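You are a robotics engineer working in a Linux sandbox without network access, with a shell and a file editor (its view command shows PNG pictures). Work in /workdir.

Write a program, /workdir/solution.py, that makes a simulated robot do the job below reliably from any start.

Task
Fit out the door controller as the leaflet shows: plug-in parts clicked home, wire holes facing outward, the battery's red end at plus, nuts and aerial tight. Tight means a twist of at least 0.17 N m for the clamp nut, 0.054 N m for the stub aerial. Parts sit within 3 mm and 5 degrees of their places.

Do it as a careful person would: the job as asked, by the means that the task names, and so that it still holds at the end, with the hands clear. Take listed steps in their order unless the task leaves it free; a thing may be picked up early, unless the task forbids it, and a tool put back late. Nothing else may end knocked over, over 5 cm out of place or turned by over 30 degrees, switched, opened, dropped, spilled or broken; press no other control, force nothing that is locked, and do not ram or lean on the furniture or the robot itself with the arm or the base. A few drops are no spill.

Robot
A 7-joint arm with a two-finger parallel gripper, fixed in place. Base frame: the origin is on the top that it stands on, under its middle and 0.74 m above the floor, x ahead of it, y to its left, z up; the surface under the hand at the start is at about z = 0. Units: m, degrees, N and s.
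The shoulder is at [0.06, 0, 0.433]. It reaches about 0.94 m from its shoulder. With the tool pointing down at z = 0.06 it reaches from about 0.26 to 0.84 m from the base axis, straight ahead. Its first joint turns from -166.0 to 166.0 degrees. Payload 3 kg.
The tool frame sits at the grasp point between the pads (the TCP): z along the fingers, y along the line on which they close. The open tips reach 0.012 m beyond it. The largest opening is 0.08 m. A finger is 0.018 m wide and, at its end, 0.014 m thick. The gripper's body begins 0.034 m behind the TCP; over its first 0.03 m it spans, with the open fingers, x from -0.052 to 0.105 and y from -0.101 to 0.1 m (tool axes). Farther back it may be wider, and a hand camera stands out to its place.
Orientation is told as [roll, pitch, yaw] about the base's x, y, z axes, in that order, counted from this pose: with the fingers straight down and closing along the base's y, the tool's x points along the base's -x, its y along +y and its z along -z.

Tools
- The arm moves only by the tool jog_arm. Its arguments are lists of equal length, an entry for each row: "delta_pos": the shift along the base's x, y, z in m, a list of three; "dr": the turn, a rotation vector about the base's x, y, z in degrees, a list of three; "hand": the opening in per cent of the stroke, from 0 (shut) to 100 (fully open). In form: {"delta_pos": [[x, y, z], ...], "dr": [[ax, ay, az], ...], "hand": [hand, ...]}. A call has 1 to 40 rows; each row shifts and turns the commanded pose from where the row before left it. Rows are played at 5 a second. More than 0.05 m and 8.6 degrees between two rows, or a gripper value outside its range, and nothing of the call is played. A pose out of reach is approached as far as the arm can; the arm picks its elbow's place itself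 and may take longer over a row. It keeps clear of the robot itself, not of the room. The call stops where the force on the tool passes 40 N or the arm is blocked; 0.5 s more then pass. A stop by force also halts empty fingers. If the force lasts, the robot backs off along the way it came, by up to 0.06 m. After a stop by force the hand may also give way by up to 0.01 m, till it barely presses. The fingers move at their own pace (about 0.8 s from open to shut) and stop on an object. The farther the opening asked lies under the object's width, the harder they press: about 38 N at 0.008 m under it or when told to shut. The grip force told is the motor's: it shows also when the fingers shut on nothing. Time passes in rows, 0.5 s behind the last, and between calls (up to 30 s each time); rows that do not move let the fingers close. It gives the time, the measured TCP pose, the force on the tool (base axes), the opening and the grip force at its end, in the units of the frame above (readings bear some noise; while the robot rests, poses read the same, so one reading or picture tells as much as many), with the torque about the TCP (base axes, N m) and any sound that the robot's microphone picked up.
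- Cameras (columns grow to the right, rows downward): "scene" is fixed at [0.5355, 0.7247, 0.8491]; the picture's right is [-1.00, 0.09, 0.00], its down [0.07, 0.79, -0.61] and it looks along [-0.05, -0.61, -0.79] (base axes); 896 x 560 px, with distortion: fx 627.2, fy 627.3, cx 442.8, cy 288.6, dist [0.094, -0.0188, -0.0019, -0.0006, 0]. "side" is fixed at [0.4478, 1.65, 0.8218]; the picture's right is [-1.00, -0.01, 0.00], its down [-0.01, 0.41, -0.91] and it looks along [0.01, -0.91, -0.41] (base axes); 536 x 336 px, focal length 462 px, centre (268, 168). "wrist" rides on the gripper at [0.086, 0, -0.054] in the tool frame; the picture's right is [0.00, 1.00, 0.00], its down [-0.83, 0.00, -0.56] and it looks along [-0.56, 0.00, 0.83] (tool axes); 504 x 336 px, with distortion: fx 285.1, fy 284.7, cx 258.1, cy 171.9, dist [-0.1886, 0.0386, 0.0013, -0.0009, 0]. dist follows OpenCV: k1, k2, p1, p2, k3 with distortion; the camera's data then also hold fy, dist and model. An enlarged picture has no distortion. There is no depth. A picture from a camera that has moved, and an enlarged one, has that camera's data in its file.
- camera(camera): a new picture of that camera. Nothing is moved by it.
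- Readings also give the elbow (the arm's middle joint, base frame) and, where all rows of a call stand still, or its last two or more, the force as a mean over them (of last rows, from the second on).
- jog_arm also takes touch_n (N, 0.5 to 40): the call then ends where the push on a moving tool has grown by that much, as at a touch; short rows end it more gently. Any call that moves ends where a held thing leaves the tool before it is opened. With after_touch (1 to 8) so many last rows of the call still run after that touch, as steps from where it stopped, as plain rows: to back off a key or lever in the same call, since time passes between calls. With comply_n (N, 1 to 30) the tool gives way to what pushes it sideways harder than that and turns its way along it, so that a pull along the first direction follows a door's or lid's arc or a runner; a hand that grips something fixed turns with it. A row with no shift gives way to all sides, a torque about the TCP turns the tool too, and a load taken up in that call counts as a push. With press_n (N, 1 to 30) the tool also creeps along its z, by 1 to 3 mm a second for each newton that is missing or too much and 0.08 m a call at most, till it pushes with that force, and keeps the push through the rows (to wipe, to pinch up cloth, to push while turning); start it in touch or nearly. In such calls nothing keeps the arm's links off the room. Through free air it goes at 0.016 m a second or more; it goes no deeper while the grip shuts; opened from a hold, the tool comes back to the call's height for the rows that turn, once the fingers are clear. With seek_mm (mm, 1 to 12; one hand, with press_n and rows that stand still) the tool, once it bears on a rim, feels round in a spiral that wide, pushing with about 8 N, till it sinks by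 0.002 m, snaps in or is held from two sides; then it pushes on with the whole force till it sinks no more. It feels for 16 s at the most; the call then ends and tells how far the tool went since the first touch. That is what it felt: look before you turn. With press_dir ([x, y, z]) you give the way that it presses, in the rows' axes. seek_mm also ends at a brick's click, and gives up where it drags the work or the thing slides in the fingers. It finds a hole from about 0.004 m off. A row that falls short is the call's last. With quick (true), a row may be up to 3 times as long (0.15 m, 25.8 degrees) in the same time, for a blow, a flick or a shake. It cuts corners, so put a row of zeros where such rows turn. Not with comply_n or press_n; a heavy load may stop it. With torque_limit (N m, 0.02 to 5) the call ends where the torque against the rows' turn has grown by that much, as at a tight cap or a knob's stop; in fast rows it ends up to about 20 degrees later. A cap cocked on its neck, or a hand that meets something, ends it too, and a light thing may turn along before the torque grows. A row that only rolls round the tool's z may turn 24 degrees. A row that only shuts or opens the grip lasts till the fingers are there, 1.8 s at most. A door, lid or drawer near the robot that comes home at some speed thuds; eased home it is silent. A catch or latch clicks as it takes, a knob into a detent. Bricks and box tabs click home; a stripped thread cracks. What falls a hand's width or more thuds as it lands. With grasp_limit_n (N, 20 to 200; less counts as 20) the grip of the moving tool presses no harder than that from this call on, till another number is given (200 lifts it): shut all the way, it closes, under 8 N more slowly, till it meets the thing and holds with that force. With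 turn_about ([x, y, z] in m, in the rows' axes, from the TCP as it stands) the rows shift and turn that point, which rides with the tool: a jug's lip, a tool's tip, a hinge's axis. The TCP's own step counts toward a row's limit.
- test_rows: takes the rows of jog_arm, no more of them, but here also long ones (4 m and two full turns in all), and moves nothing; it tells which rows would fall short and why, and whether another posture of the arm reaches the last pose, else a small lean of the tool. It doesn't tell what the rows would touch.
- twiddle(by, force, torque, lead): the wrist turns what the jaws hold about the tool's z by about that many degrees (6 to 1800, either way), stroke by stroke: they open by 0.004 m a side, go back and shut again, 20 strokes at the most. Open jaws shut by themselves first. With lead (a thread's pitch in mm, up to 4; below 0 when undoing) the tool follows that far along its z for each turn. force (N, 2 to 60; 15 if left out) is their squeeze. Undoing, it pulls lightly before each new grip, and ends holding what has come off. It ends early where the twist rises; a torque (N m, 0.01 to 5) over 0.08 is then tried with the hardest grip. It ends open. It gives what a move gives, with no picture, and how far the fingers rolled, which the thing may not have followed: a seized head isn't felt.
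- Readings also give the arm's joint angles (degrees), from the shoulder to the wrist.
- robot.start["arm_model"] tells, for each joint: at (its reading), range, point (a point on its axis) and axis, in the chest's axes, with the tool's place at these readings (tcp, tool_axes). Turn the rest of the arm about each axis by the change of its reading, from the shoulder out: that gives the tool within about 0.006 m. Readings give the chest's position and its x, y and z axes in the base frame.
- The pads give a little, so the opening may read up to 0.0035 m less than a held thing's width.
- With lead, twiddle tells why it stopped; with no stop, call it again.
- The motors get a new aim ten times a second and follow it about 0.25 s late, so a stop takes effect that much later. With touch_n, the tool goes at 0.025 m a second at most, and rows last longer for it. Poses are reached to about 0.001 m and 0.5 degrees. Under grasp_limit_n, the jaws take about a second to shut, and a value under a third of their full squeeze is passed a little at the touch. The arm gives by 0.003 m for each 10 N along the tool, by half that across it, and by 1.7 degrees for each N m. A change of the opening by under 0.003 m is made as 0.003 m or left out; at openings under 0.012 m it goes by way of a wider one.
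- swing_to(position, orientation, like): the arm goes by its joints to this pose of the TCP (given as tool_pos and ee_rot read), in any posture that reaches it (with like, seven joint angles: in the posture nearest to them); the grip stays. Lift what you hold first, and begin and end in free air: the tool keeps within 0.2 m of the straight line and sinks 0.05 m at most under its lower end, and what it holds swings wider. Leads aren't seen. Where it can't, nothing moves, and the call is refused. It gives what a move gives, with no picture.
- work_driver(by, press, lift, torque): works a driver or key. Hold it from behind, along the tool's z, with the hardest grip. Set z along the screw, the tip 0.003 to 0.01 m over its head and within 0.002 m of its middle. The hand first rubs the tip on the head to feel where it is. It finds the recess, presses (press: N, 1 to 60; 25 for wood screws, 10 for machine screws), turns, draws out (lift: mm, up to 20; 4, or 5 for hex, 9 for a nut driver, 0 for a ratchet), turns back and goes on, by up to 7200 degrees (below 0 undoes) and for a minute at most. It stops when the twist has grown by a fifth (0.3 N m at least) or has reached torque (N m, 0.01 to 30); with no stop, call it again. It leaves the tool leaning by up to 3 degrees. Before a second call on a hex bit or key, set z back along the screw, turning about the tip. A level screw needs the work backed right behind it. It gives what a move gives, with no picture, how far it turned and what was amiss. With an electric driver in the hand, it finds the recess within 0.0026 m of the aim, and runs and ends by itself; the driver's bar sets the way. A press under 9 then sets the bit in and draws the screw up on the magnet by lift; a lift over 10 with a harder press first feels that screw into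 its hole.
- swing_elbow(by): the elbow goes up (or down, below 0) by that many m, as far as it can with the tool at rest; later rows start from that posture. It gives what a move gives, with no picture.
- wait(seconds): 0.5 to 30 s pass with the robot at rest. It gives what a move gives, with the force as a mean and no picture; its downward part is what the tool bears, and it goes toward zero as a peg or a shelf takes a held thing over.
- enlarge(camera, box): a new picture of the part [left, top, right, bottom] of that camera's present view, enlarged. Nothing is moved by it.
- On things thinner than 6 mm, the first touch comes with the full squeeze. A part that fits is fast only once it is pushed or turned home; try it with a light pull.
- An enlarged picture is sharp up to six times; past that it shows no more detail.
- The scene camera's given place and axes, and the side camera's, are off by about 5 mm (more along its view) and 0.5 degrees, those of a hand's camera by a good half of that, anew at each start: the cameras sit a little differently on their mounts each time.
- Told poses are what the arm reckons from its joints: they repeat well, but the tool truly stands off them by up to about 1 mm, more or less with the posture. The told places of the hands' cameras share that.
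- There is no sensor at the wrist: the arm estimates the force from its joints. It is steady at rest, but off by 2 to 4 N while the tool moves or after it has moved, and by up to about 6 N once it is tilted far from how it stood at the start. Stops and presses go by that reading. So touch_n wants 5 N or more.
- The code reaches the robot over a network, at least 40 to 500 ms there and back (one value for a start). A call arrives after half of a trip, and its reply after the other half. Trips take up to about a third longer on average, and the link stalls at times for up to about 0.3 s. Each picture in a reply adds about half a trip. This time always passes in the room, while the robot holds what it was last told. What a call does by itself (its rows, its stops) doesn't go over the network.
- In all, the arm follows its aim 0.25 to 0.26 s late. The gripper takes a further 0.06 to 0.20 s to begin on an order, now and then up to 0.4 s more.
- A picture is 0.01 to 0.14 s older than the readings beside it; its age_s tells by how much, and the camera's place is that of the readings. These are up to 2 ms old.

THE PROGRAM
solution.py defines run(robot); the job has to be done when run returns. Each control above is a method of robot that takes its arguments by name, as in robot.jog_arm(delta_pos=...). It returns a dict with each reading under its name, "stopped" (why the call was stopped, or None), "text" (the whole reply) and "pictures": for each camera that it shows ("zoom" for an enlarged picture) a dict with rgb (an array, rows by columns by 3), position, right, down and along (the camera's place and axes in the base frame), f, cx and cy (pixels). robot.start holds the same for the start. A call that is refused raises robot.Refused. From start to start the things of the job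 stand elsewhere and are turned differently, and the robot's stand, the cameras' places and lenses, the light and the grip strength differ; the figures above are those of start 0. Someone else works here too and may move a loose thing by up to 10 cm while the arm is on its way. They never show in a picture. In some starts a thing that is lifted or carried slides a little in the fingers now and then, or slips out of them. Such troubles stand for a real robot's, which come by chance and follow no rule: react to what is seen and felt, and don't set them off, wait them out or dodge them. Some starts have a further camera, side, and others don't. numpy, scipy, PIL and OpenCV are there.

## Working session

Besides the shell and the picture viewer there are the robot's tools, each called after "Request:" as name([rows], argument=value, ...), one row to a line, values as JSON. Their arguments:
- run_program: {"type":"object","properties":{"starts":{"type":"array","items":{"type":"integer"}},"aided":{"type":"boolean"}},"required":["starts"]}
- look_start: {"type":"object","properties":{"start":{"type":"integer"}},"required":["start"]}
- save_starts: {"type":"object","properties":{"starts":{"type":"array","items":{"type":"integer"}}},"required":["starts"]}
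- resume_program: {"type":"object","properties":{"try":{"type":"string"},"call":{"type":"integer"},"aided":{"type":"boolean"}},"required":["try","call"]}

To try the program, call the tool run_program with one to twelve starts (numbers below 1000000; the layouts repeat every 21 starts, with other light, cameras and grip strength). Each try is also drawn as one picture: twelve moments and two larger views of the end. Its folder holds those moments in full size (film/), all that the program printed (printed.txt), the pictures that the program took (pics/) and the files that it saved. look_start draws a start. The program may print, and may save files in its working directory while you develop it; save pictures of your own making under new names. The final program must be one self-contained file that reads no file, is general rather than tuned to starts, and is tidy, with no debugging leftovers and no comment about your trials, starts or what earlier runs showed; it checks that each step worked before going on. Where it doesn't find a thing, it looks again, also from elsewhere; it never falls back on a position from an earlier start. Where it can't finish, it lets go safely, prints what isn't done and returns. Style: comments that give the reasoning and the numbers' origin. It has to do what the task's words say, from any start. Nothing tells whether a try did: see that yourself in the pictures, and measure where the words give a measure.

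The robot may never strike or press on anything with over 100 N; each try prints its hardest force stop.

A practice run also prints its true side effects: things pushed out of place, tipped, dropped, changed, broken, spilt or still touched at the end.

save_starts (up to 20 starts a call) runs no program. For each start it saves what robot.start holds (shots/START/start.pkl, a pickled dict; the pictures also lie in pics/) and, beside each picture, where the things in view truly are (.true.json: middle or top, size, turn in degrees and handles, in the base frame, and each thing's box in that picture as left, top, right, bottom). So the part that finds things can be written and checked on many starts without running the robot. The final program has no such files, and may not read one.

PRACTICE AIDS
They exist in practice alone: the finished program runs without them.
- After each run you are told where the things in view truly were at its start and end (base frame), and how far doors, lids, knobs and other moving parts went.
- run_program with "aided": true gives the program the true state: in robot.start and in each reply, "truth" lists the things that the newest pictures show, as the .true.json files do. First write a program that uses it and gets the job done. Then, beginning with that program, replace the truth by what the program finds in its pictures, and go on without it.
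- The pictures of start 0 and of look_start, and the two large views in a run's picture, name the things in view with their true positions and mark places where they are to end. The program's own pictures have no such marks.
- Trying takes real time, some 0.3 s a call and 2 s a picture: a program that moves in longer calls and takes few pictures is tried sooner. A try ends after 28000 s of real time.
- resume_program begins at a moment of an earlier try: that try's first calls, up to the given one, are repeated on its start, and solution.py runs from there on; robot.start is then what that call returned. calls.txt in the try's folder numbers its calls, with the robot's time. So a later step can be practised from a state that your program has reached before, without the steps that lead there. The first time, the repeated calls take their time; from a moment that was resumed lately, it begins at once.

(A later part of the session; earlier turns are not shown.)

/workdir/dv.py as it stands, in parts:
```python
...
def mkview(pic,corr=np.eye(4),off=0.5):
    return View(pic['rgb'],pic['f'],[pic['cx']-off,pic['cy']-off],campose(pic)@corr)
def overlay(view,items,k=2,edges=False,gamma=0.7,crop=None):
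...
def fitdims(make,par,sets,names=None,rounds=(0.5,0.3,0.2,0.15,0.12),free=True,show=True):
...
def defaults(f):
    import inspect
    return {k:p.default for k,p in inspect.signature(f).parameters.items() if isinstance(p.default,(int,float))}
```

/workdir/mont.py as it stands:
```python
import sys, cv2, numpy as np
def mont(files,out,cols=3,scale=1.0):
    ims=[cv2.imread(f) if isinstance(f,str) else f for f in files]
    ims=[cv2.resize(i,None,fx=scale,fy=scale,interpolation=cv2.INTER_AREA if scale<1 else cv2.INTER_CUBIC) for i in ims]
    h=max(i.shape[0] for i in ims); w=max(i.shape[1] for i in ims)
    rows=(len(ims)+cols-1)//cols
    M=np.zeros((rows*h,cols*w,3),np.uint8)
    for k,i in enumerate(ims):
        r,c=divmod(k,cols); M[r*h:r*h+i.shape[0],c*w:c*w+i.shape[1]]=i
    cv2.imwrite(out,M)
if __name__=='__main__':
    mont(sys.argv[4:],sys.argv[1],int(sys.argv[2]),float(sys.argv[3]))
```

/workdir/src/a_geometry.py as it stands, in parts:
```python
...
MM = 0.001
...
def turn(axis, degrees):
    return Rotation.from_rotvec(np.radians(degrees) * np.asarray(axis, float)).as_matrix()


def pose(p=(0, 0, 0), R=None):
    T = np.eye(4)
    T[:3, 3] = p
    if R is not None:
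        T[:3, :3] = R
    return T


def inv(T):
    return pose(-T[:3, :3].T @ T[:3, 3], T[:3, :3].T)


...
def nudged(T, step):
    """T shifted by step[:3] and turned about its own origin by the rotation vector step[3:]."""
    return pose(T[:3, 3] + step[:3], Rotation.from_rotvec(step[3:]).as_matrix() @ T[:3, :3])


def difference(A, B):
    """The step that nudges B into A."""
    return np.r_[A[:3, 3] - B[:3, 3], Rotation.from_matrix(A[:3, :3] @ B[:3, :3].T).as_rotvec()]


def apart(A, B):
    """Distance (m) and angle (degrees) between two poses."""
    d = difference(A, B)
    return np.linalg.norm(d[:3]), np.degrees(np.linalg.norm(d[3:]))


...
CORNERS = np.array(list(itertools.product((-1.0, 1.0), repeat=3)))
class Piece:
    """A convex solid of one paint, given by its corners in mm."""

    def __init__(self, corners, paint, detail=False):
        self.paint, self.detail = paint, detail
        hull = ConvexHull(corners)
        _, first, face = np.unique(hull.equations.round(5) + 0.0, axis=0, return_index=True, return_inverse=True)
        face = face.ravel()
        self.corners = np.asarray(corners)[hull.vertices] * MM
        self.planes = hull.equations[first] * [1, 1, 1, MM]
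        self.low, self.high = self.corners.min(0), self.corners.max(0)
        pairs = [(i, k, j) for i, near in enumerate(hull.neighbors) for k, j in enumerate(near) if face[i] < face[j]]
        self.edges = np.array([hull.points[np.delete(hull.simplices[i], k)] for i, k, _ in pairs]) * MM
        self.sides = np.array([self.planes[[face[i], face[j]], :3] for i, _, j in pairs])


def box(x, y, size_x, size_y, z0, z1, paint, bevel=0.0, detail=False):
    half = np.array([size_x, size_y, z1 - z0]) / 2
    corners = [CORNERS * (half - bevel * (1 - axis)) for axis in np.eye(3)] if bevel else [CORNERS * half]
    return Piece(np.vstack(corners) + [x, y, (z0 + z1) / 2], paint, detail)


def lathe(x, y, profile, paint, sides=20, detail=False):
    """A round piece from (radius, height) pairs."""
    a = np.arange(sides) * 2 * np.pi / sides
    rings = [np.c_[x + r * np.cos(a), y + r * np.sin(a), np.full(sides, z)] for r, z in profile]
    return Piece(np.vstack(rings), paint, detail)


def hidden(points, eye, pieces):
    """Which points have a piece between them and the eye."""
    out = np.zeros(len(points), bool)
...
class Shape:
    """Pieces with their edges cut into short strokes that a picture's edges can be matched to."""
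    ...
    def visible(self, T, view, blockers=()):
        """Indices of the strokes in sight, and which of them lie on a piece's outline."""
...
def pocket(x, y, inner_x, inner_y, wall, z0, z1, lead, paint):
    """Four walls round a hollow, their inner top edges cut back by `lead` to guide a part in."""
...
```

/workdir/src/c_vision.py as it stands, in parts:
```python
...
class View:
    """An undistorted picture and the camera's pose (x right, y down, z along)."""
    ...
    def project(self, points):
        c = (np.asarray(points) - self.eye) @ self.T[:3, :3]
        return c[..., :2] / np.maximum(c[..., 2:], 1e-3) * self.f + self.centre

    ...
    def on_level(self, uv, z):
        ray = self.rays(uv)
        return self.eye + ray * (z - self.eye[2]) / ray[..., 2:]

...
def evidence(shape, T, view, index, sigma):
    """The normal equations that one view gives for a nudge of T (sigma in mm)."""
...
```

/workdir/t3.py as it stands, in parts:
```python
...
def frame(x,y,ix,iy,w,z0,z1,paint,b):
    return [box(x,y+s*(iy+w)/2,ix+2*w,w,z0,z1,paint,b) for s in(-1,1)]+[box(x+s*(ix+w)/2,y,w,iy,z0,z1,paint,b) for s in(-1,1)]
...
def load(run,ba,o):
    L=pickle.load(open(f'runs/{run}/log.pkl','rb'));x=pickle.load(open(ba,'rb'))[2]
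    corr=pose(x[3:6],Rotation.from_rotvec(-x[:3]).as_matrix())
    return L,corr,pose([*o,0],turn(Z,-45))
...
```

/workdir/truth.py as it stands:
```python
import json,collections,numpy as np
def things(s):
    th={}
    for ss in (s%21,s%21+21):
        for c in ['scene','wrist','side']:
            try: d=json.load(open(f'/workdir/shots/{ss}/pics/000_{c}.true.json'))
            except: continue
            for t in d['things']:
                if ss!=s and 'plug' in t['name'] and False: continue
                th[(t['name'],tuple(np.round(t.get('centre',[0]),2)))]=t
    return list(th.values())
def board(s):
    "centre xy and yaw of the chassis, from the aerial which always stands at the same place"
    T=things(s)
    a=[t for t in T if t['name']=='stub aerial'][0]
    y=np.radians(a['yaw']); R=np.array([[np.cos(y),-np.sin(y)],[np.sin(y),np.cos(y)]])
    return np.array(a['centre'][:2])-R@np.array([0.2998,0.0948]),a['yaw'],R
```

View /workdir/v/m1.png

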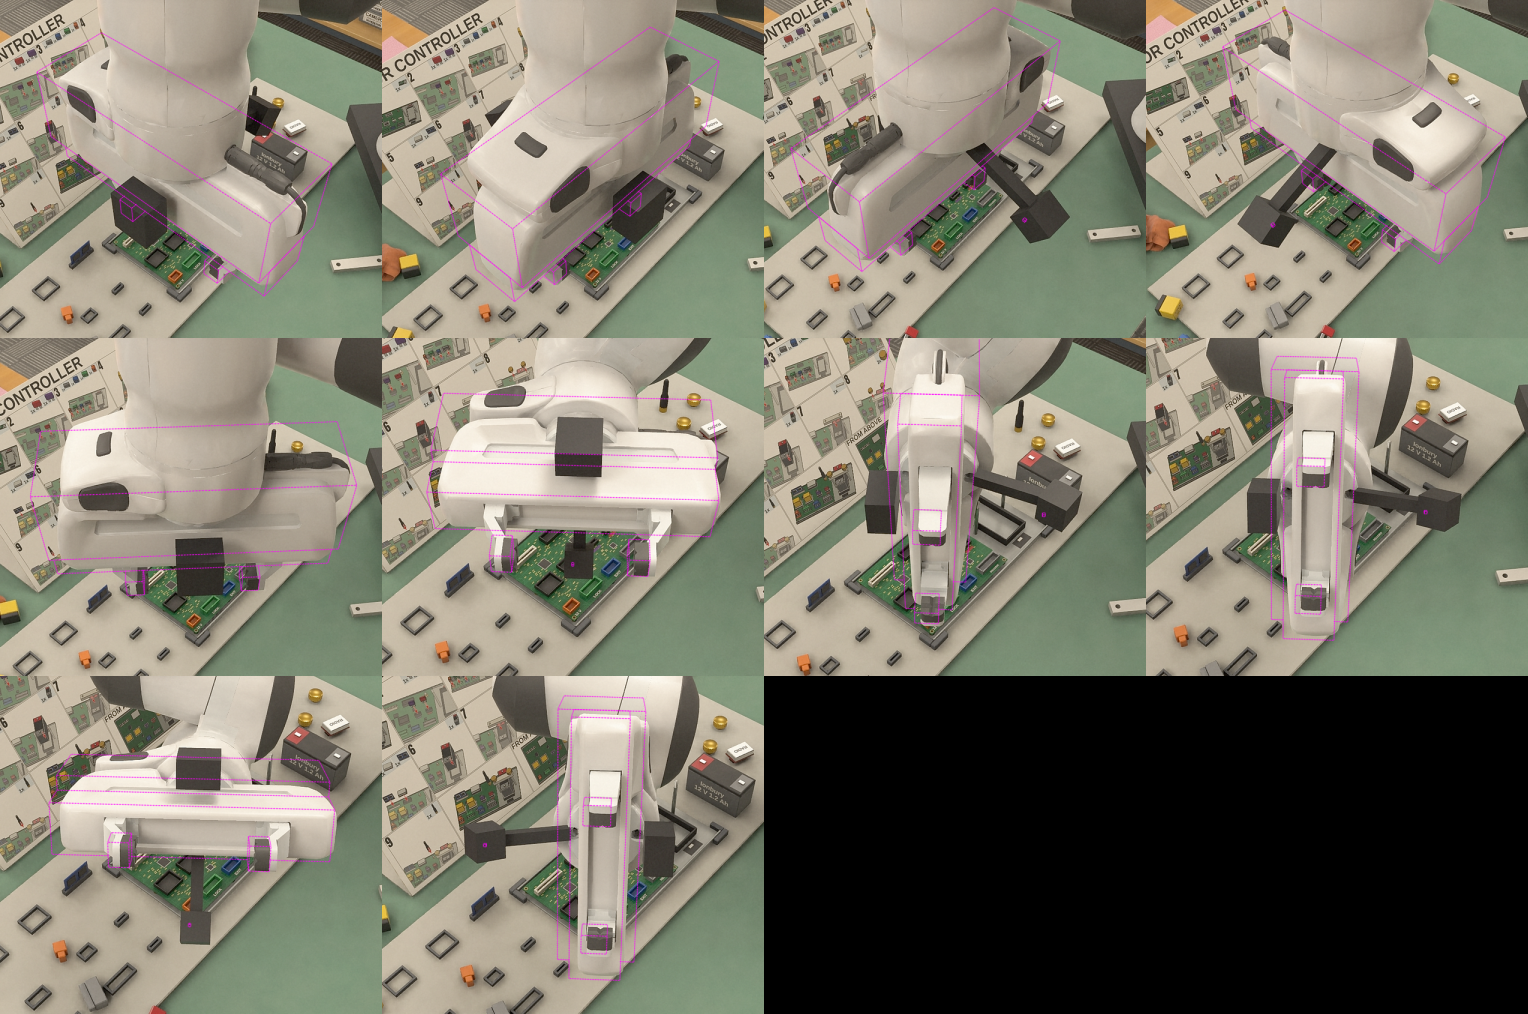

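```bash
cd /workdir && cat > t6.py <<'E'
from dv import *
L=pickle.load(open('runs/007_start0/log.pkl','rb'))
H=[l for l in L if l['name']=='hand']
al=np.array([-0.5631,0,0.8264]);dn=np.array([-0.8264,0,-0.5631])
def mk(bx0=-52,bx1=-30,by=36,bz0=-104,bz1=-62,cw=23,ch=23,cd=22,cx=92.5,cz=-63.5,pads=1):
    c=np.array([cx,0,cz])
    P=[box((bx0+bx1)/2,0,bx1-bx0,by,bz0,bz1,'b'),Piece(c+(CORNERS*[ch/2,cw/2,cd/2])@np.array([dn,Y,al]),'b')]
    P+=[box(0,s*44.2,17.5,8,-6.5,12,'b') for s in(-1,1)]
    return Shape(P)
body=Shape([box(0,0,34,196,-100,-36,'w')])
V=[mkview(l['pic']) for l in H];Ts=[pose(l['p'],l['R']) for l in H]
par=defaults(mk);par.pop('pads')
D=np.eye(4)  # world correction for all hands, about the common point
C=Ts[0][:3,3]
for sgs in ((3,3,2,2,2),(1.5,1.5,1,1),(1,.7,.7,.5),(.5,.4,.3)):
    sh=mk(**par)
    for sg in sgs:
        A=np.diag(1/np.array([.01]*3+[.01]*3)**2);b=np.zeros(6)
        for v,T in zip(V,Ts):
            U=D@T;I,p=evidence(sh,U,v,sh.visible(U,v,[(body,U)])[0],sg);A+=I;b+=p
        x=np.linalg.solve(A,b);U=nudged(D@Ts[0],x);D=U@inv(Ts[0])
    print((difference(D@Ts[0],Ts[0])*1e3).round(1))
    par=fitdims(mk,par,[[D@T,v,D@T] for v,T in zip(V,Ts)],rounds=sgs[-2:],free=False)
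sh=mk(**par);print(sh.pieces[1].corners.round(4))
hand=Shape([Piece(np.array([(s*x,t*y,z) for x,y,z in((16,98,-34),(20,102,-45),(22,102,-64),(31.6,102,-95)) for s in(-1,1) for t in(-1,1)],float),'w')])
ims=[]
for v,T in list(zip(V,Ts))[5:9]:
    im=overlay(v,[(sh,D@T),(hand,D@T,(),(255,0,0))],1,gamma=.7);ims.append(im[:,130:-130])
mont(ims,'v/m1.png',2)
E
python3 t6.py
```

```text
[-3.2  7.2  8.5 15.1  1.6 -6.6]
bx0=-53.23? bx1=-28.27? by=33.16? bz0=-106.77? bz1=-65.94? cw=24.30? ch=24.22? cd=23.92? cx=91.48? cz=-63.16?
[-3.2  7.1  7.8  8.   5.3 -6.2]
bx0=-53.27? bx1=-29.30? by=32.13? bz0=-104.20? bz1=-66.15? cw=23.78? ch=23.84? cd=23.75? cx=91.34? cz=-63.64?
[-3.1  7.5  8.   8.3  6.  -6.8]
bx0=-53.79? bx1=-29.57 by=31.99? bz0=-105.37? bz1=-65.87? cw=23.67? ch=23.57? cd=23.61? cx=91.27 cz=-63.79
[-3.1  7.9  8.4  7.9  5.8 -7. ]
bx0=-54.14 bx1=-29.63 by=31.84? bz0=-106.10? bz1=-65.67? cw=23.62 ch=23.52 cd=23.57? cx=91.18 cz=-63.87
[[ 0.1075 -0.0118 -0.067 ]
 [ 0.0943 -0.0118 -0.0475]
 [ 0.1075  0.0118 -0.067 ]
 [ 0.0943  0.0118 -0.0475]
 [ 0.0881 -0.0118 -0.0802]
 [ 0.0748 -0.0118 -0.0608]
 [ 0.0881  0.0118 -0.0802]
 [ 0.0748  0.0118 -0.0608]]
```

View /workdir/v/m1.png

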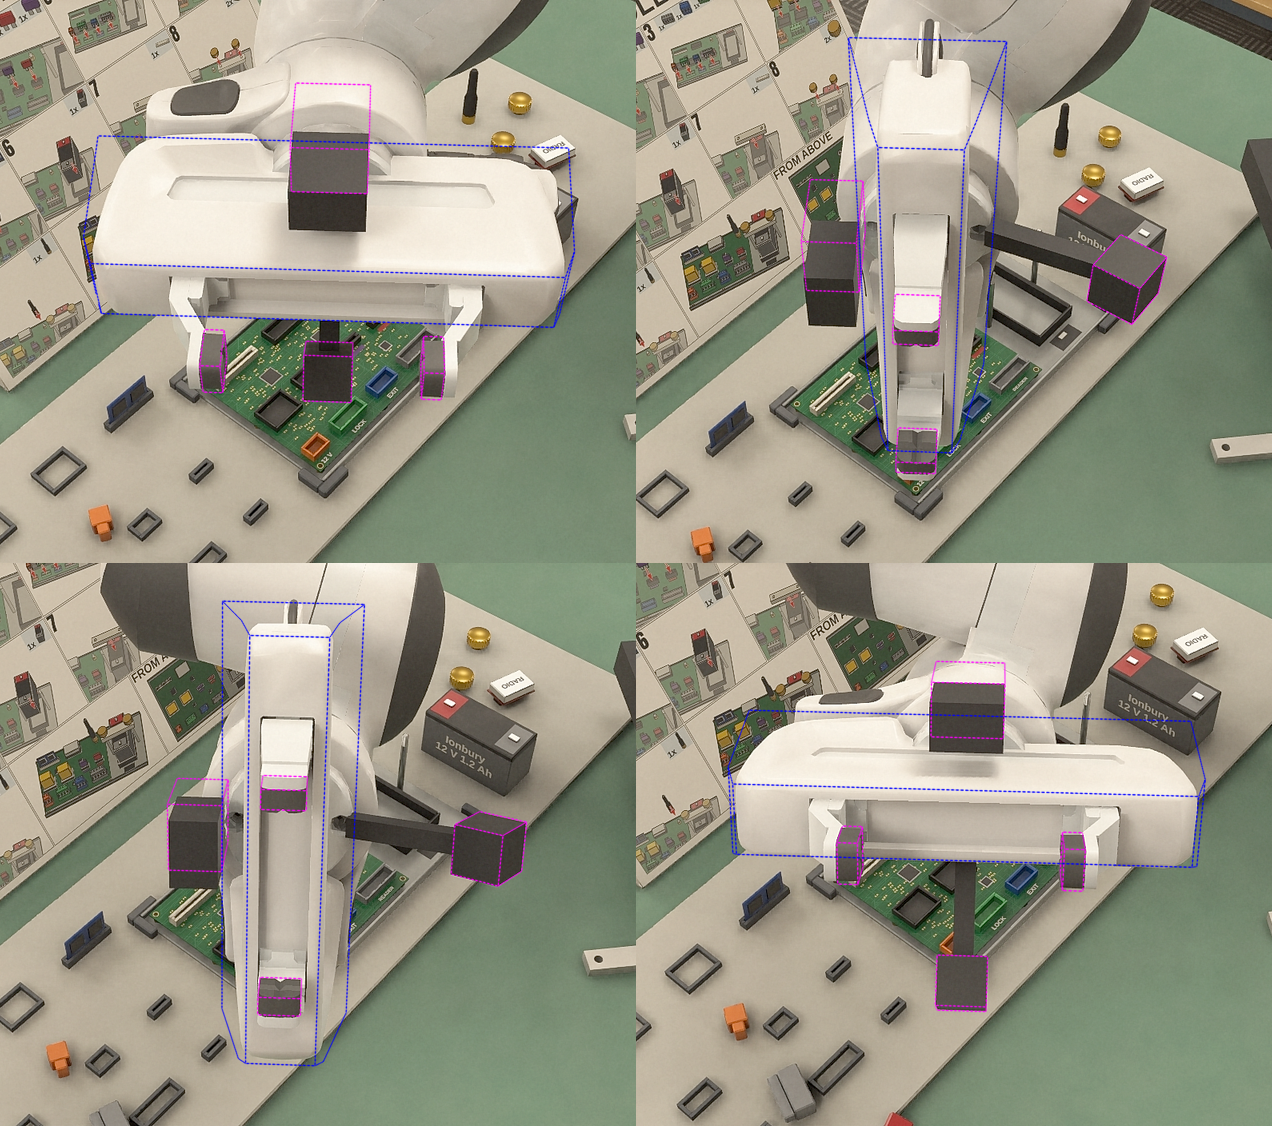

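```bash
cd /workdir && sed -i 's/bz0=-104,bz1=-62/bz0=-82,bz1=-42/; s/cw=23,ch=23,cd=22,cx=92.5,cz=-63.5/cw=23.6,ch=23.6,cd=23.6,cx=91.2,cz=-63.8/; s/by=36/by=32/' t6.py && cat >> t6.py <<'E'
pickle.dump((D,),open('v/D7.pkl','wb'))
ims=[overlay(v,[(sh,D@T)],1,gamma=.7)[100:432,200:704] for v,T in list(zip(V,Ts))[6:8]]
ims+=[overlay(mkview(l['pic']),[],1,gamma=.6) for l in L if l['name']=='ped'][::2]+[cv2.resize(overlay(mkview(L[-1]['pic']),[],1,gamma=.6),(504,332))]
mont(ims,'v/m1.png',3)
E
python3 t6.py
```

```text
[-3.4  7.7  7.9  7.7  4.6 -8.8]
bx0=-51.95? bx1=-28.51? by=31.92? bz0=-79.52? bz1=-42.86? cw=24.10? ch=24.47? cd=24.08? cx=91.19? cz=-64.51?
[-3.3  6.9  6.8  6.3  5.9 -8.5]
bx0=-51.48? bx1=-29.41? by=31.70? bz0=-79.12? bz1=-43.70? cw=23.82? ch=23.89? cd=23.69? cx=91.40? cz=-64.56?
[-3.2  7.2  7.   6.8  6.2 -8.5]
bx0=-51.39 bx1=-29.62 by=31.61? bz0=-79.24? bz1=-43.91? cw=23.70? ch=23.63? cd=23.61? cx=91.39 cz=-64.51
[-3.2  7.4  7.2  6.8  6.5 -8.4]
bx0=-51.36 bx1=-29.66 by=31.56 bz0=-79.33 bz1=-43.97 cw=23.66 ch=23.60 cd=23.58? cx=91.33 cz=-64.54
[[ 0.1077 -0.0118 -0.0676]
 [ 0.0944 -0.0118 -0.0482]
 [ 0.1077  0.0118 -0.0676]
 [ 0.0944  0.0118 -0.0482]
 [ 0.0882 -0.0118 -0.0809]
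 [ 0.0749 -0.0118 -0.0614]
 [ 0.0882  0.0118 -0.0809]
 [ 0.0749  0.0118 -0.0614]]
```

View /workdir/v/m1.png

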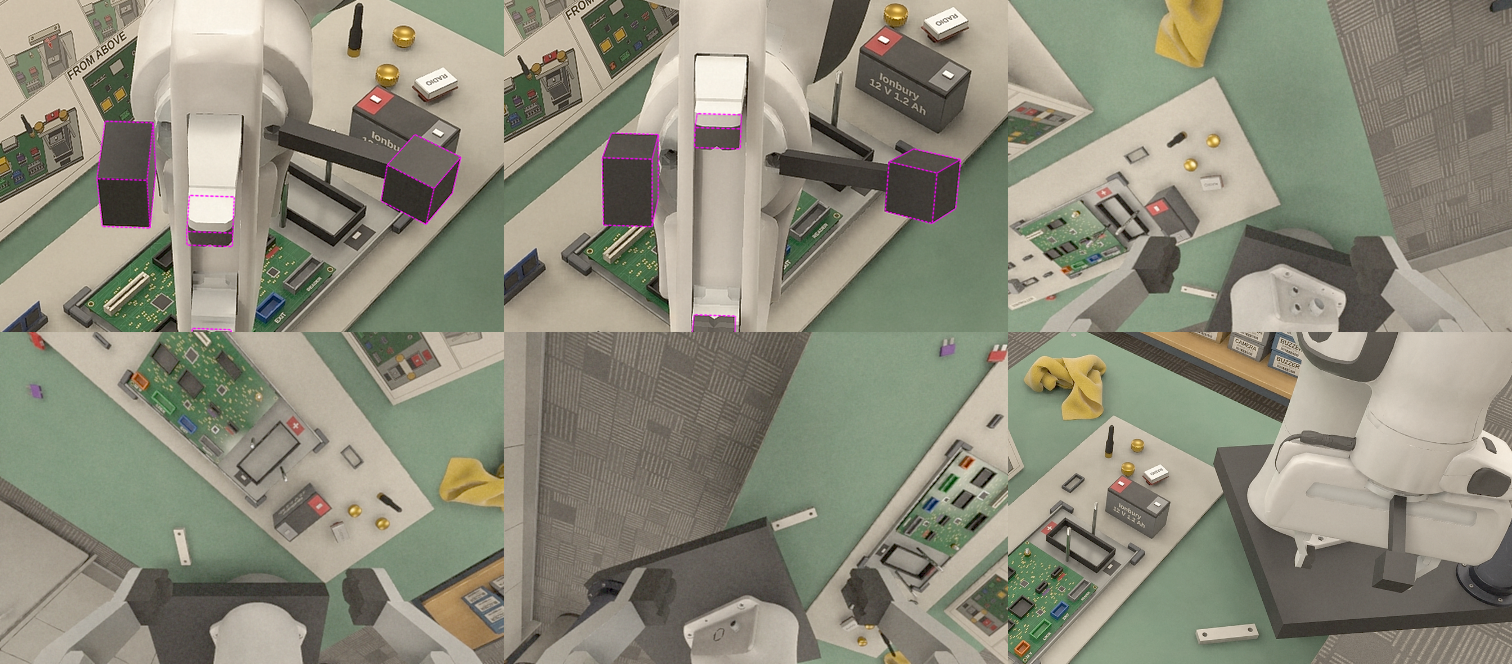

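```bash
cd /workdir && cat > t7.py <<'E'
from dv import *
L=pickle.load(open('runs/007_start0/log.pkl','rb'))
V=[mkview(l['pic']) for l in L if l['name']=='ped']
for k,uv in ((2,[(328,583-332),(145,570-332)]),(4,[(767-504,518-332),(585-504,583-332)]),(0,[(1247-1008,227)])):
    print(k,V[k].on_level(uv,0.1).round(3),V[k].on_level(uv,0.08).round(3))
def mk(x1=165,y0=-130,y1=130,z0=80,z1=100,x0=-200): return Shape([box((x0+x1)/2,(y0+y1)/2,x1-x0,y1-y0,z0,z1,'b')])
par=defaults(mk);sets=[[np.eye(4),v,np.eye(4)] for v in V+[mkview(L[-1]['pic'])]]
par=fitdims(mk,par,sets,names='x1 y0 y1 z0 z1'.split(),rounds=(8,6,4,3,2,1.5,1),free=False)
sh=mk(**par)
mont([overlay(v,[(sh,np.eye(4))],1,gamma=.5)[120:] for v in V[::2]],'v/m1.png',3)
E
python3 t7.py
```

```text
2 [[ 0.174 -0.126  0.1  ]
 [ 0.203  0.193  0.1  ]] [[ 0.155 -0.135  0.08 ]
 [ 0.185  0.206  0.08 ]]
4 [[ 0.152  0.228  0.1  ]
 [-0.194  0.215  0.1  ]] [[ 0.149  0.218  0.08 ]
 [-0.221  0.204  0.08 ]]
0 [[ 0.146 -0.147  0.1  ]] [[ 0.143 -0.131  0.08 ]]
x1=147.84 y0=-130.95 y1=140.72? z0=71.41? z1=104.42?
```

View /workdir/v/m1.png

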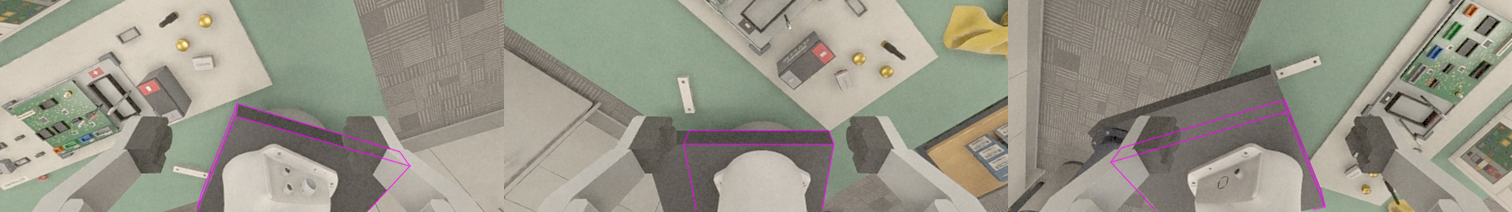

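```bash
cd /workdir && sed -i 's/x1=165,y0=-130,y1=130,z0=80,z1=100/x1=148,y0=-131,y1=215,z0=72,z1=102/' t7.py && sed -i '$d' t7.py && cat >> t7.py <<'E'
ims=[overlay(v,[(sh,np.eye(4))],1,gamma=.5)[120:] for v in V[::2]]
for s in (1,5,8,12,14,18):
    p=pickle.load(open(f'shots/{s}/start.pkl','rb'))['pictures']['scene'];v=mkview(p);c=v.project([.15,0.03,.05]).astype(int)
    im=overlay(v,[(sh,np.eye(4))],1,gamma=.7);im=cv2.copyMakeBorder(im,300,300,300,300,0);ims.append(im[c[1]+300-106:c[1]+300+106,c[0]+300-252:c[0]+300+252])
mont(ims,'v/m1.png',3)
E
python3 t7.py | tail -1
```

```text
x1=147.18 y0=-130.86 y1=216.35 z0=70.83? z1=103.79
```

View /workdir/v/m1.png

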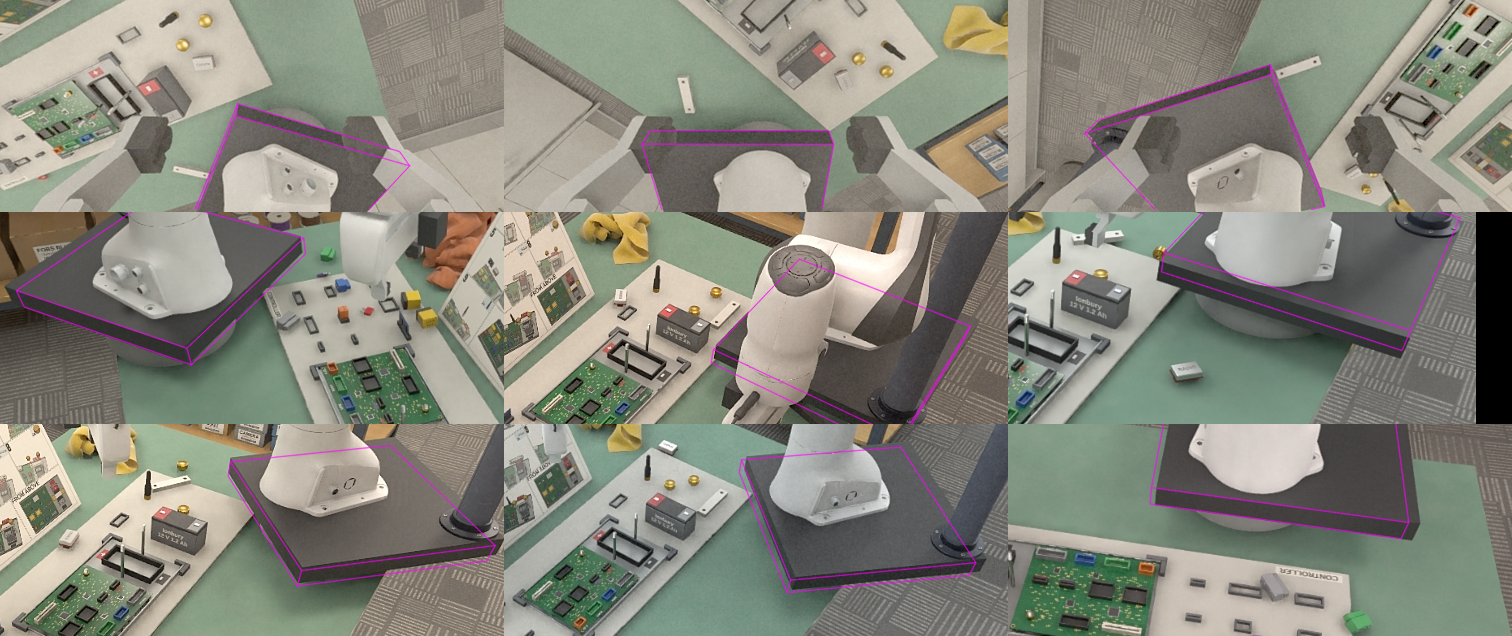

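```bash
cd /workdir
cat > t8.py <<'E'
from t4 import *
F=[(U,v,k[1]) for U,v,k in S if k[0]=='finger']
def mk(x0=-8.7,x1=8.7,t=8.3,z0=-6,z1=12,w=3.5,i=0.0):
    return Shape([box((x0+x1)/2,(t+i)/2,x1-x0,t-i,z0,z1,'b')])
for part in (F[:6],F[6:],F):
  sets=[]
  for U,v,o in part:
    for s in(1,-1):
        if s==1: T=U@pose([0,o/2,0]); sets.append([T,v,T])
        else: T=U@pose([0,-o/2,0],np.diag([1.,-1,1])); sets.append([T,v,T])
  # mirrored poses are improper: mirror the view instead
  good=[]
  for T,v,_ in sets:
    if np.linalg.det(T[:3,:3])<0:
        M=T@np.diag([1.,-1,1,1]); Tv=M@np.diag([1.,-1,1,1])@inv(M)@v.T@np.diag([-1.,1,1,1])
        v=View(np.ascontiguousarray(v.rgb[:,::-1]),v.f,[v.size[0]-1-v.centre[0],v.centre[1]],Tv);T=M
    good.append([T,v,T])
  par=fitdims(mk,defaults(mk),good,names='x0 x1 t z0 z1 i'.split(),rounds=(.5,.3,.2,.15,.1),free=False)
sh=mk(**par)
mont([overlay(v,[(sh,T)],1,gamma=.5) for T,v,_ in [good[1],good[8],good[10]]],'v/m1.png',3)
from truth import *
for s in range(21):
    c,yaw,R=board(s)
    print(s,c.round(3),yaw,[(t['name'][:8],((np.array(t['centre'][:2])-c)@R).round(3).tolist(),t.get('size'),t.get('yaw')) for t in things(s) if not any(k in t['name'] for k in 'plug relay card radio nut aerial battery chassis board'.split())])
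E
python3 t8.py
```

```text
x0=-8.56? x1=9.06 t=8.61 z0=-4.96 z1=10.03 i=-0.47
x0=-9.04? x1=8.46 t=8.24 z0=-5.50 z1=11.93? i=-0.07
x0=-8.70 x1=10.13 t=8.11 z0=-5.65 z1=9.18 i=-0.31
0 [0.449 0.046] -135.0 []
1 [ 0.449 -0.046] -45.0 [('controll', [-0.018, 0.282], [0.42, 0.193, 0.265], -41.0)]
2 [ 0.35  -0.285] 180.0 []
3 [0.308 0.095] -45.0 [('orange t', [-0.433, 0.281], None, None)]
4 [0.449 0.046] -135.0 [('controll', [0.022, 0.284], [0.42, 0.193, 0.265], -133.0)]
5 [0.285 0.35 ] -90.0 []
6 [0.285 0.05 ] -90.0 [('orange t', [-0.433, 0.282], None, None)]
7 [ 0.237 -0.166] -135.0 [('controll', [-0.039, 0.292], [0.42, 0.193, 0.265], -134.0)]
8 [ 0.4   -0.235] 180.0 []
9 [ 0.285 -0.05 ] -90.0 [('controll', [0.005, 0.294], [0.42, 0.193, 0.265], -89.0), ('orange t', [-0.433, 0.282], None, None)]
10 [ 0.285 -0.05 ] -90.0 [('controll', [-0.015, 0.273], [0.42, 0.193, 0.265], -90.0), ('yellow d', [0.422, 0.282], None, None), ('orange t', [-0.433, 0.282], None, None)]
11 [ 0.237 -0.166] -135.0 [('controll', [0.025, 0.283], [0.42, 0.193, 0.265], -137.0)]
12 [0.449 0.116] -135.0 [('controll', [0.001, 0.298], [0.42, 0.193, 0.265], -135.0)]
13 [ 0.237 -0.166] -135.0 [('orange t', [-0.433, 0.281], None, None)]
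14 [0.484 0.081] -135.0 [('controll', [0.02, 0.291], [0.42, 0.193, 0.265], -135.0)]
15 [ 0.4   -0.285] 180.0 [('controll', [0.027, 0.302], [0.42, 0.193, 0.265], -180.0)]
16 [0.285 0.05 ] -90.0 []
17 [ 0.4   -0.285] -180.0 []
18 [ 0.285 -0.25 ] -90.0 [('controll', [-0.054, 0.283], [0.42, 0.193, 0.265], -88.0)]
19 [0.285 0.35 ] -90.0 [('controll', [0.031, 0.288], [0.42, 0.193, 0.265], -90.0)]
20 [ 0.4   -0.285] 180.0 []
```

View /workdir/v/m1.png

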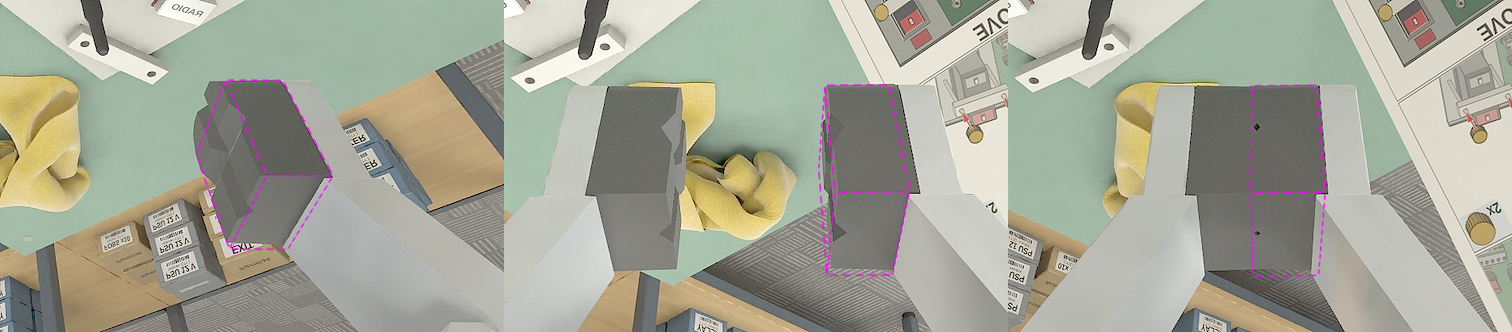

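```bash
cd /workdir && cat > src/b_models.py <<'E'


# ---------------------------------------------------------------- what the things look like
#
# All sizes are in mm, measured from enlarged pictures. A part's origin is the middle of its underside, z up.
# The board's frame has its origin on the table under the middle of the chassis, x along the board towards the
# battery tray and y towards the leaflet; "outward" for the wire holes is -y, and the tray's plus label is at +y.

BOARD_TOP, PLATE_TOP, PCB_TOP, BATTERY_TOP = 8.0, 12.0, 19.6, 52.0
HALF_TURN, FLIP = pose(R=turn(Z, 180)), pose(np.array([0, 0, 10]) * MM, turn(X, 180))


class Kind:
    """One sort of part: its shape, how it can be held and how it is fixed.

    grip is the block that the pads may take (size x, size y, from z, to z), across the axes in `across`.
    same lists the turns that leave the part as it was; rests lists the directions that can point up when it lies still.
    """

    def __init__(self, name, pieces, paint, fixing, grip, across, same, rests):
        self.name, self.shape, self.paint, self.fixing = name, Shape(pieces), paint, fixing
        self.grip, self.across, self.same, self.rests = np.array(grip) * MM, across, same, rests


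def plug(paint, ways):
    pieces = [box(0, 0, 7.5 * ways, 16, 8.4, 24.4, paint, 1), box(0, 0, 7.5 * ways, 9, 0, 8.4, paint, 1)]
    for x in 7.5 * (np.arange(ways) - (ways - 1) / 2):
        pieces += [box(x, -8, 5.7, 0.4, 11.3, 19.5, 'black'), lathe(x, 2.1, [(2.1, 24.4), (2.1, 25.05)], 'steel', 12)]
    return Kind(f'{paint} plug', pieces, paint, 'click', (7.5 * ways, 16, 8.4, 24.4), (X, Y), [pose()], (Z, Y, -Y, X, -X, -Z))


def fuse(paint):
    pieces = [box(0, 0, 19, 6.1, 8, 21, paint, 1)] + [box(x, 0, 4.6, 1.4, 0, 8, 'steel', 0.3) for x in (-4.65, 4.65)]
    return Kind(f'{paint} fuse', pieces, paint, 'click', (19, 6.1, 8, 21), (X, Y), TWO_WAYS, (Y, X, -Z))


TWO_WAYS = [pose(), HALF_TURN]
ALL_ROUND = [pose(R=turn(Z, a)) for a in range(0, 360, 15)]
RED_FUSE, PURPLE_FUSE = fuse('red'), fuse('purple')
GREY_PLUG, BLUE_PLUG, GREEN_PLUG, ORANGE_PLUG = plug('grey', 5), plug('blue', 3), plug('green', 4), plug('orange', 2)
RELAY = Kind('relay', [box(0, 0, 28, 21, 0, 8, 'black', 1), box(0, 0, 28, 21, 8, 32, 'yellow', 1)],
             'yellow', 'click', (28, 21, 8, 32), (X, Y), TWO_WAYS, (Z, Y, X, -Z))
RADIO = Kind('radio module',
             [box(0, 0, 34, 12, 0, 8, 'black', 1), box(0, 0, 40, 26, 8, 9.6, 'red', 0.3), box(0, 0, 38, 25, 9.6, 18.7, 'steel', 1)],
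             'steel', 'click', (40, 26, 8, 18.7), (X, Y), TWO_WAYS, (Z, -Z, Y, X))
CARD = Kind('speech card', [box(0, 0, 44, 1.6, 0, 32, 'navy', 0.3)] + [box(x, 0, 16, 5.5, 12, 29, 'black', 1) for x in (-10.5, 10.5)],
            'navy', 'click', (44, 5.5, 12, 29), (X, Y), TWO_WAYS, (Y,))
BATTERY = Kind('battery',
               [box(0, 0, 43, 97, 0, 46, 'black', 1), box(0, 0, 43, 97, 46, BATTERY_TOP, 'black', 1),
                box(0, 36, 34, 20, 52, 52.2, 'red'), box(0, -36, 34, 20, 52, 52.2, 'grey')]
               + [box(0, y, 6, 10, 52, 55, 'steel', 0.5) for y in (-36, 36)],
               'black', 'lay', (43, 97, 0, BATTERY_TOP), (X,), [pose()], (Z, X, -X))
CLAMP = Kind('battery clamp',
             [box(0, 0, 90, 20, 0, 10, 'white')] + [lathe(x, 0, [(3.75, -0.05), (3.75, 10.05)], 'black', 16) for x in (-35, 35)],
             'white', 'lay', (90, 20, 0, 10), (Y,), TWO_WAYS + [FLIP, FLIP @ HALF_TURN], (Z, Y))
NUT = Kind('clamp nut', [lathe(0, 0, [(11.6, 5), (11.6, 15.5)], 'brass', 24), lathe(0, 0, [(7, 0), (7, 5)], 'brass', 24)],
           'brass', 'screw', (23.2, 23.2, 5, 15.5), (X,), ALL_ROUND, (Z, Y, -Z))
AERIAL = Kind('stub aerial',
              [lathe(0, 0, [(7, 0), (7, 10)], 'brass', 24), lathe(0, 0, [(7, 10), (7, 30), (4.6, 37)], 'black', 24),
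               lathe(0, 0, [(4.6, 37), (4.6, 61.4), (3, 65)], 'black', 24)],
              'black', 'screw', (9.2, 9.2, 37, 62), (X,), ALL_ROUND, (Z, Y))

# The leaflet's steps in their order: the part, where its origin ends up, and how far above that it first meets its seat.
STEPS = [(RED_FUSE, (18, -8, PCB_TOP), 7.7), (PURPLE_FUSE, (-20, -8, PCB_TOP), 7.7),
         (GREY_PLUG, (13.25, -56, PCB_TOP), 7.8), (BLUE_PLUG, (-35.75, -56, PCB_TOP), 7.8),
         (GREEN_PLUG, (-81, -56, PCB_TOP), 7.8), (ORANGE_PLUG, (-122.5, -56, PCB_TOP), 7.8),
         (RELAY, (-114, -8, PCB_TOP), 6.6), (RELAY, (-68, -8, PCB_TOP), 6.6),
         (RADIO, (-43, 50, PCB_TOP), 7.8), (CARD, (-105, 50, PCB_TOP), 7.7),
         (BATTERY, (90, 0, PLATE_TOP), 14.0), (CLAMP, (90, 0, PLATE_TOP + BATTERY_TOP), 20.0),
         (NUT, (55, 0, 74.0), 10.0), (NUT, (125, 0, 74.0), 10.0), (AERIAL, (17, 52, 25.7), 7.3)]


def chassis_pieces():
    pieces = [box(0, 0, 280, 160, BOARD_TOP, PLATE_TOP, 'steel'), box(-48, 0, 176, 146, 18, PCB_TOP, 'pcb')]
    pieces += [box(0, y, 280, 2, PLATE_TOP, 18, 'steel') for y in (-79, 79)]
    # The print on the circuit board: chips with their white outlines, fixing holes, and the fuses' colour marks.
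    for x, y, side in ((-90, 22, 13), (-30, 19, 9), (-55, -34, 7), (0, -32, 7)):
        pieces += [box(x, y, side + 2.3, side + 2.3, PCB_TOP, 19.65, 'white'), box(x, y, side, side, PCB_TOP, 19.7, 'black')]
    for x, y in itertools.product((-132, 36), (-69, 69)):
        pieces += [lathe(x, y, [(r, PCB_TOP), (r, z)], paint, 16) for r, z, paint in ((2.8, 19.65, 'brass'), (1.75, 19.7, 'black'))]
    pieces += [box(x, -17, 16.2, 4.2, PCB_TOP, 19.65, paint) for x, paint in ((-20, 'purple'), (18, 'red'))]
    pieces += [box(90, y, 30, 16, PLATE_TOP, 12.3, paint) for y, paint in ((64, 'red'), (-64, 'black'))]
    # Each socket is 0.3 mm wider on every side than what goes into it.
    for x, y, size_x, size_y, wall, top, paint in (
            (-122.5, -56, 15.6, 9.6, 2.2, 27.4, 'orange'), (-81, -56, 30.6, 9.6, 2.2, 27.4, 'green'),
            (-35.75, -56, 23.1, 9.6, 2.2, 27.4, 'blue'), (13.25, -56, 38.1, 9.6, 2.2, 27.4, 'grey'),
            (-114, -8, 28.6, 21.6, 2.2, 26.2, 'black'), (-68, -8, 28.6, 21.6, 2.2, 26.2, 'black'),
            (-20, -8, 15.1, 2.3, 3.1, 27.3, 'black'), (18, -8, 15.1, 2.3, 3.1, 27.3, 'black'),
            (-105, 50, 44.6, 2.2, 3.2, 27.3, 'white'), (-43, 50, 34.6, 12.6, 2.2, 27.4, 'black')):
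        pieces += pocket(x, y, size_x, size_y, wall, PCB_TOP, top, 1.0, paint)
    pieces += pocket(90, 0, 44.4, 98.4, 3, PLATE_TOP, 26, 2.0, 'black')
    pieces += [lathe(x, 0, [(3, PLATE_TOP), (3, 82.5), (1.7, 84)], 'steel') for x in (55, 125)]
    return pieces + [lathe(17, 52, [(5.6, PCB_TOP), (5.6, 25.7)], 'brass', 6), lathe(17, 52, [(2.9, 25.7), (2.9, 31.5), (1.7, 33)], 'brass')]


def board_pieces():
    """The kit board with its empty nests and the stops at the chassis' corners."""
    pieces = [box(0, 20, 780, 260, 0, BOARD_TOP, 'board')]
    for x, y, size_x, size_y, top in (
            (-345, 95, 29.2, 22.2, 13.3), (-270, 95, 29.2, 22.2, 13.3), (-345, 5, 23.7, 10.2, 13.3), (-260, 5, 16.2, 10.2, 13.3),
            (-345, -55, 31.2, 10.2, 13.3), (-260, -55, 38.7, 10.2, 13.3), (200, 100, 35.2, 13.2, 13.3),
            (-195, 5, 15.0, 2.2, 15.3), (-195, -55, 15.0, 2.2, 15.3), (-190, 95, 44.6, 2.2, 15.3)):
        pieces += pocket(x, y, size_x, size_y, 3.2, BOARD_TOP, top, 0.3, 'dark')
    for sx, sy in itertools.product((-1, 1), repeat=2):
        pieces += [box(sx * 145, sy * 74, 8, 30, BOARD_TOP, 18, 'dark', 1), box(sx * 134, sy * 85, 30, 8, BOARD_TOP, 18, 'dark', 1)]
    return pieces


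CHASSIS = Shape(chassis_pieces(), 3 * MM)
BOARD = Shape(board_pieces(), 3 * MM)
# An A3 sheet that leans back on its foot; the origin is the middle of its lower edge.
LEAFLET = Shape([Piece(np.array([(x, y, z) for x in (-210, 210) for y, z in ((0, 0), (134, 265), (193, 0))], float), 'board')], 6 * MM)
# The slab that carries the arm (base frame).
PEDESTAL = Shape([box(-26, 43, 347, 348, 70, 102, 'black')], 20 * MM)

# The hand in the tool's frame. Camera axes are columns: right, down, along.
CAMERA = pose((0.086, 0, -0.054), np.array([[0, 1, 0], [-0.8264, 0, -0.5631], [-0.5631, 0, 0.8264]]).T)
HAND = Shape([Piece(np.array([(sx * x, sy * 102, z) for x, z in ((17, -34), (22, -64), (32, -100), (32, -126))
                              for sx in (-1, 1) for sy in (-1, 1)], float), 'white'),
              box(-41, 0, 22, 32, -80, -44, 'black'),
              Piece(11.8 * CORNERS @ CAMERA[:3, :3].T + [91.3, 0, -64.3], 'black'),
              Piece(np.vstack([5 * CORNERS + [85, 0, -68], 5 * CORNERS + [25, 0, -100]]), 'black')], 20 * MM)
# The finger on the +y side, its pad at y = 0.
FINGER = Shape([Piece(np.array([(s * x, y, z) for s in (-1, 1) for x, y, z in (
    (9, 0, 12), (9, 14, 12), (9, 0, -7), (10.5, 27, -26), (10.5, 27, -36), (10.5, 8, -36))], float), 'black')], 20 * MM)
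E
sed -i 's/def __init__(self, corners, paint, detail=False):/def __init__(self, corners, paint):/; s/self.paint, self.detail = paint, detail/self.paint = paint/; s/, bevel=0.0, detail=False)/, bevel=0.0)/; s/, sides=20, detail=False)/, sides=20)/; s/, paint, detail)/, paint)/' src/a_geometry.py
python3 - <<'E'
import re
s=open('/workdir/src/a_geometry.py').read()
s=s.replace('''        self.sides = np.array([self.planes[[face[i], face[j]], :3] for i, _, j in pairs])
''','''        self.sides = np.array([self.planes[[face[i], face[j]], :3] for i, _, j in pairs])
        self.triangles, self.normals = hull.points[hull.simplices] * MM, hull.equations[:, :3]

    def depth(self, points):
        """How far points lie inside (negative outside)."""
        return -(points @ self.planes[:, :3].T + self.planes[:, 3]).max(-1)

    def rim(self, spacing):
        """Points along all edges and across all faces, at most `spacing` apart."""
        points = [self.corners]
        for a, b, c in self.triangles:
            n = int(np.ceil(2 * max(np.linalg.norm([b - a, c - a, c - b], axis=1)) / spacing))
            u, v = np.triu_indices(n + 1)
            points.append(a + np.outer(u / n, b - a) + np.outer(1 - v / n, c - a))
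        points = np.vstack(points)
        _, first = np.unique(np.round(points / (0.9 * spacing)), axis=0, return_index=True)
        return np.unique(np.vstack([self.corners, points[first]]), axis=0)
''')
open('/workdir/src/a_geometry.py','w').write(s)
E
python3 -c "
from dv import *
print(len(CHASSIS.points),len(BOARD.points),[len(p.rim(0.012)) for p in HAND.pieces],len(FINGER.pieces[0].rim(0.003)))"
```

```text
6662 4750 [634, 34, 28, 25] 641
```

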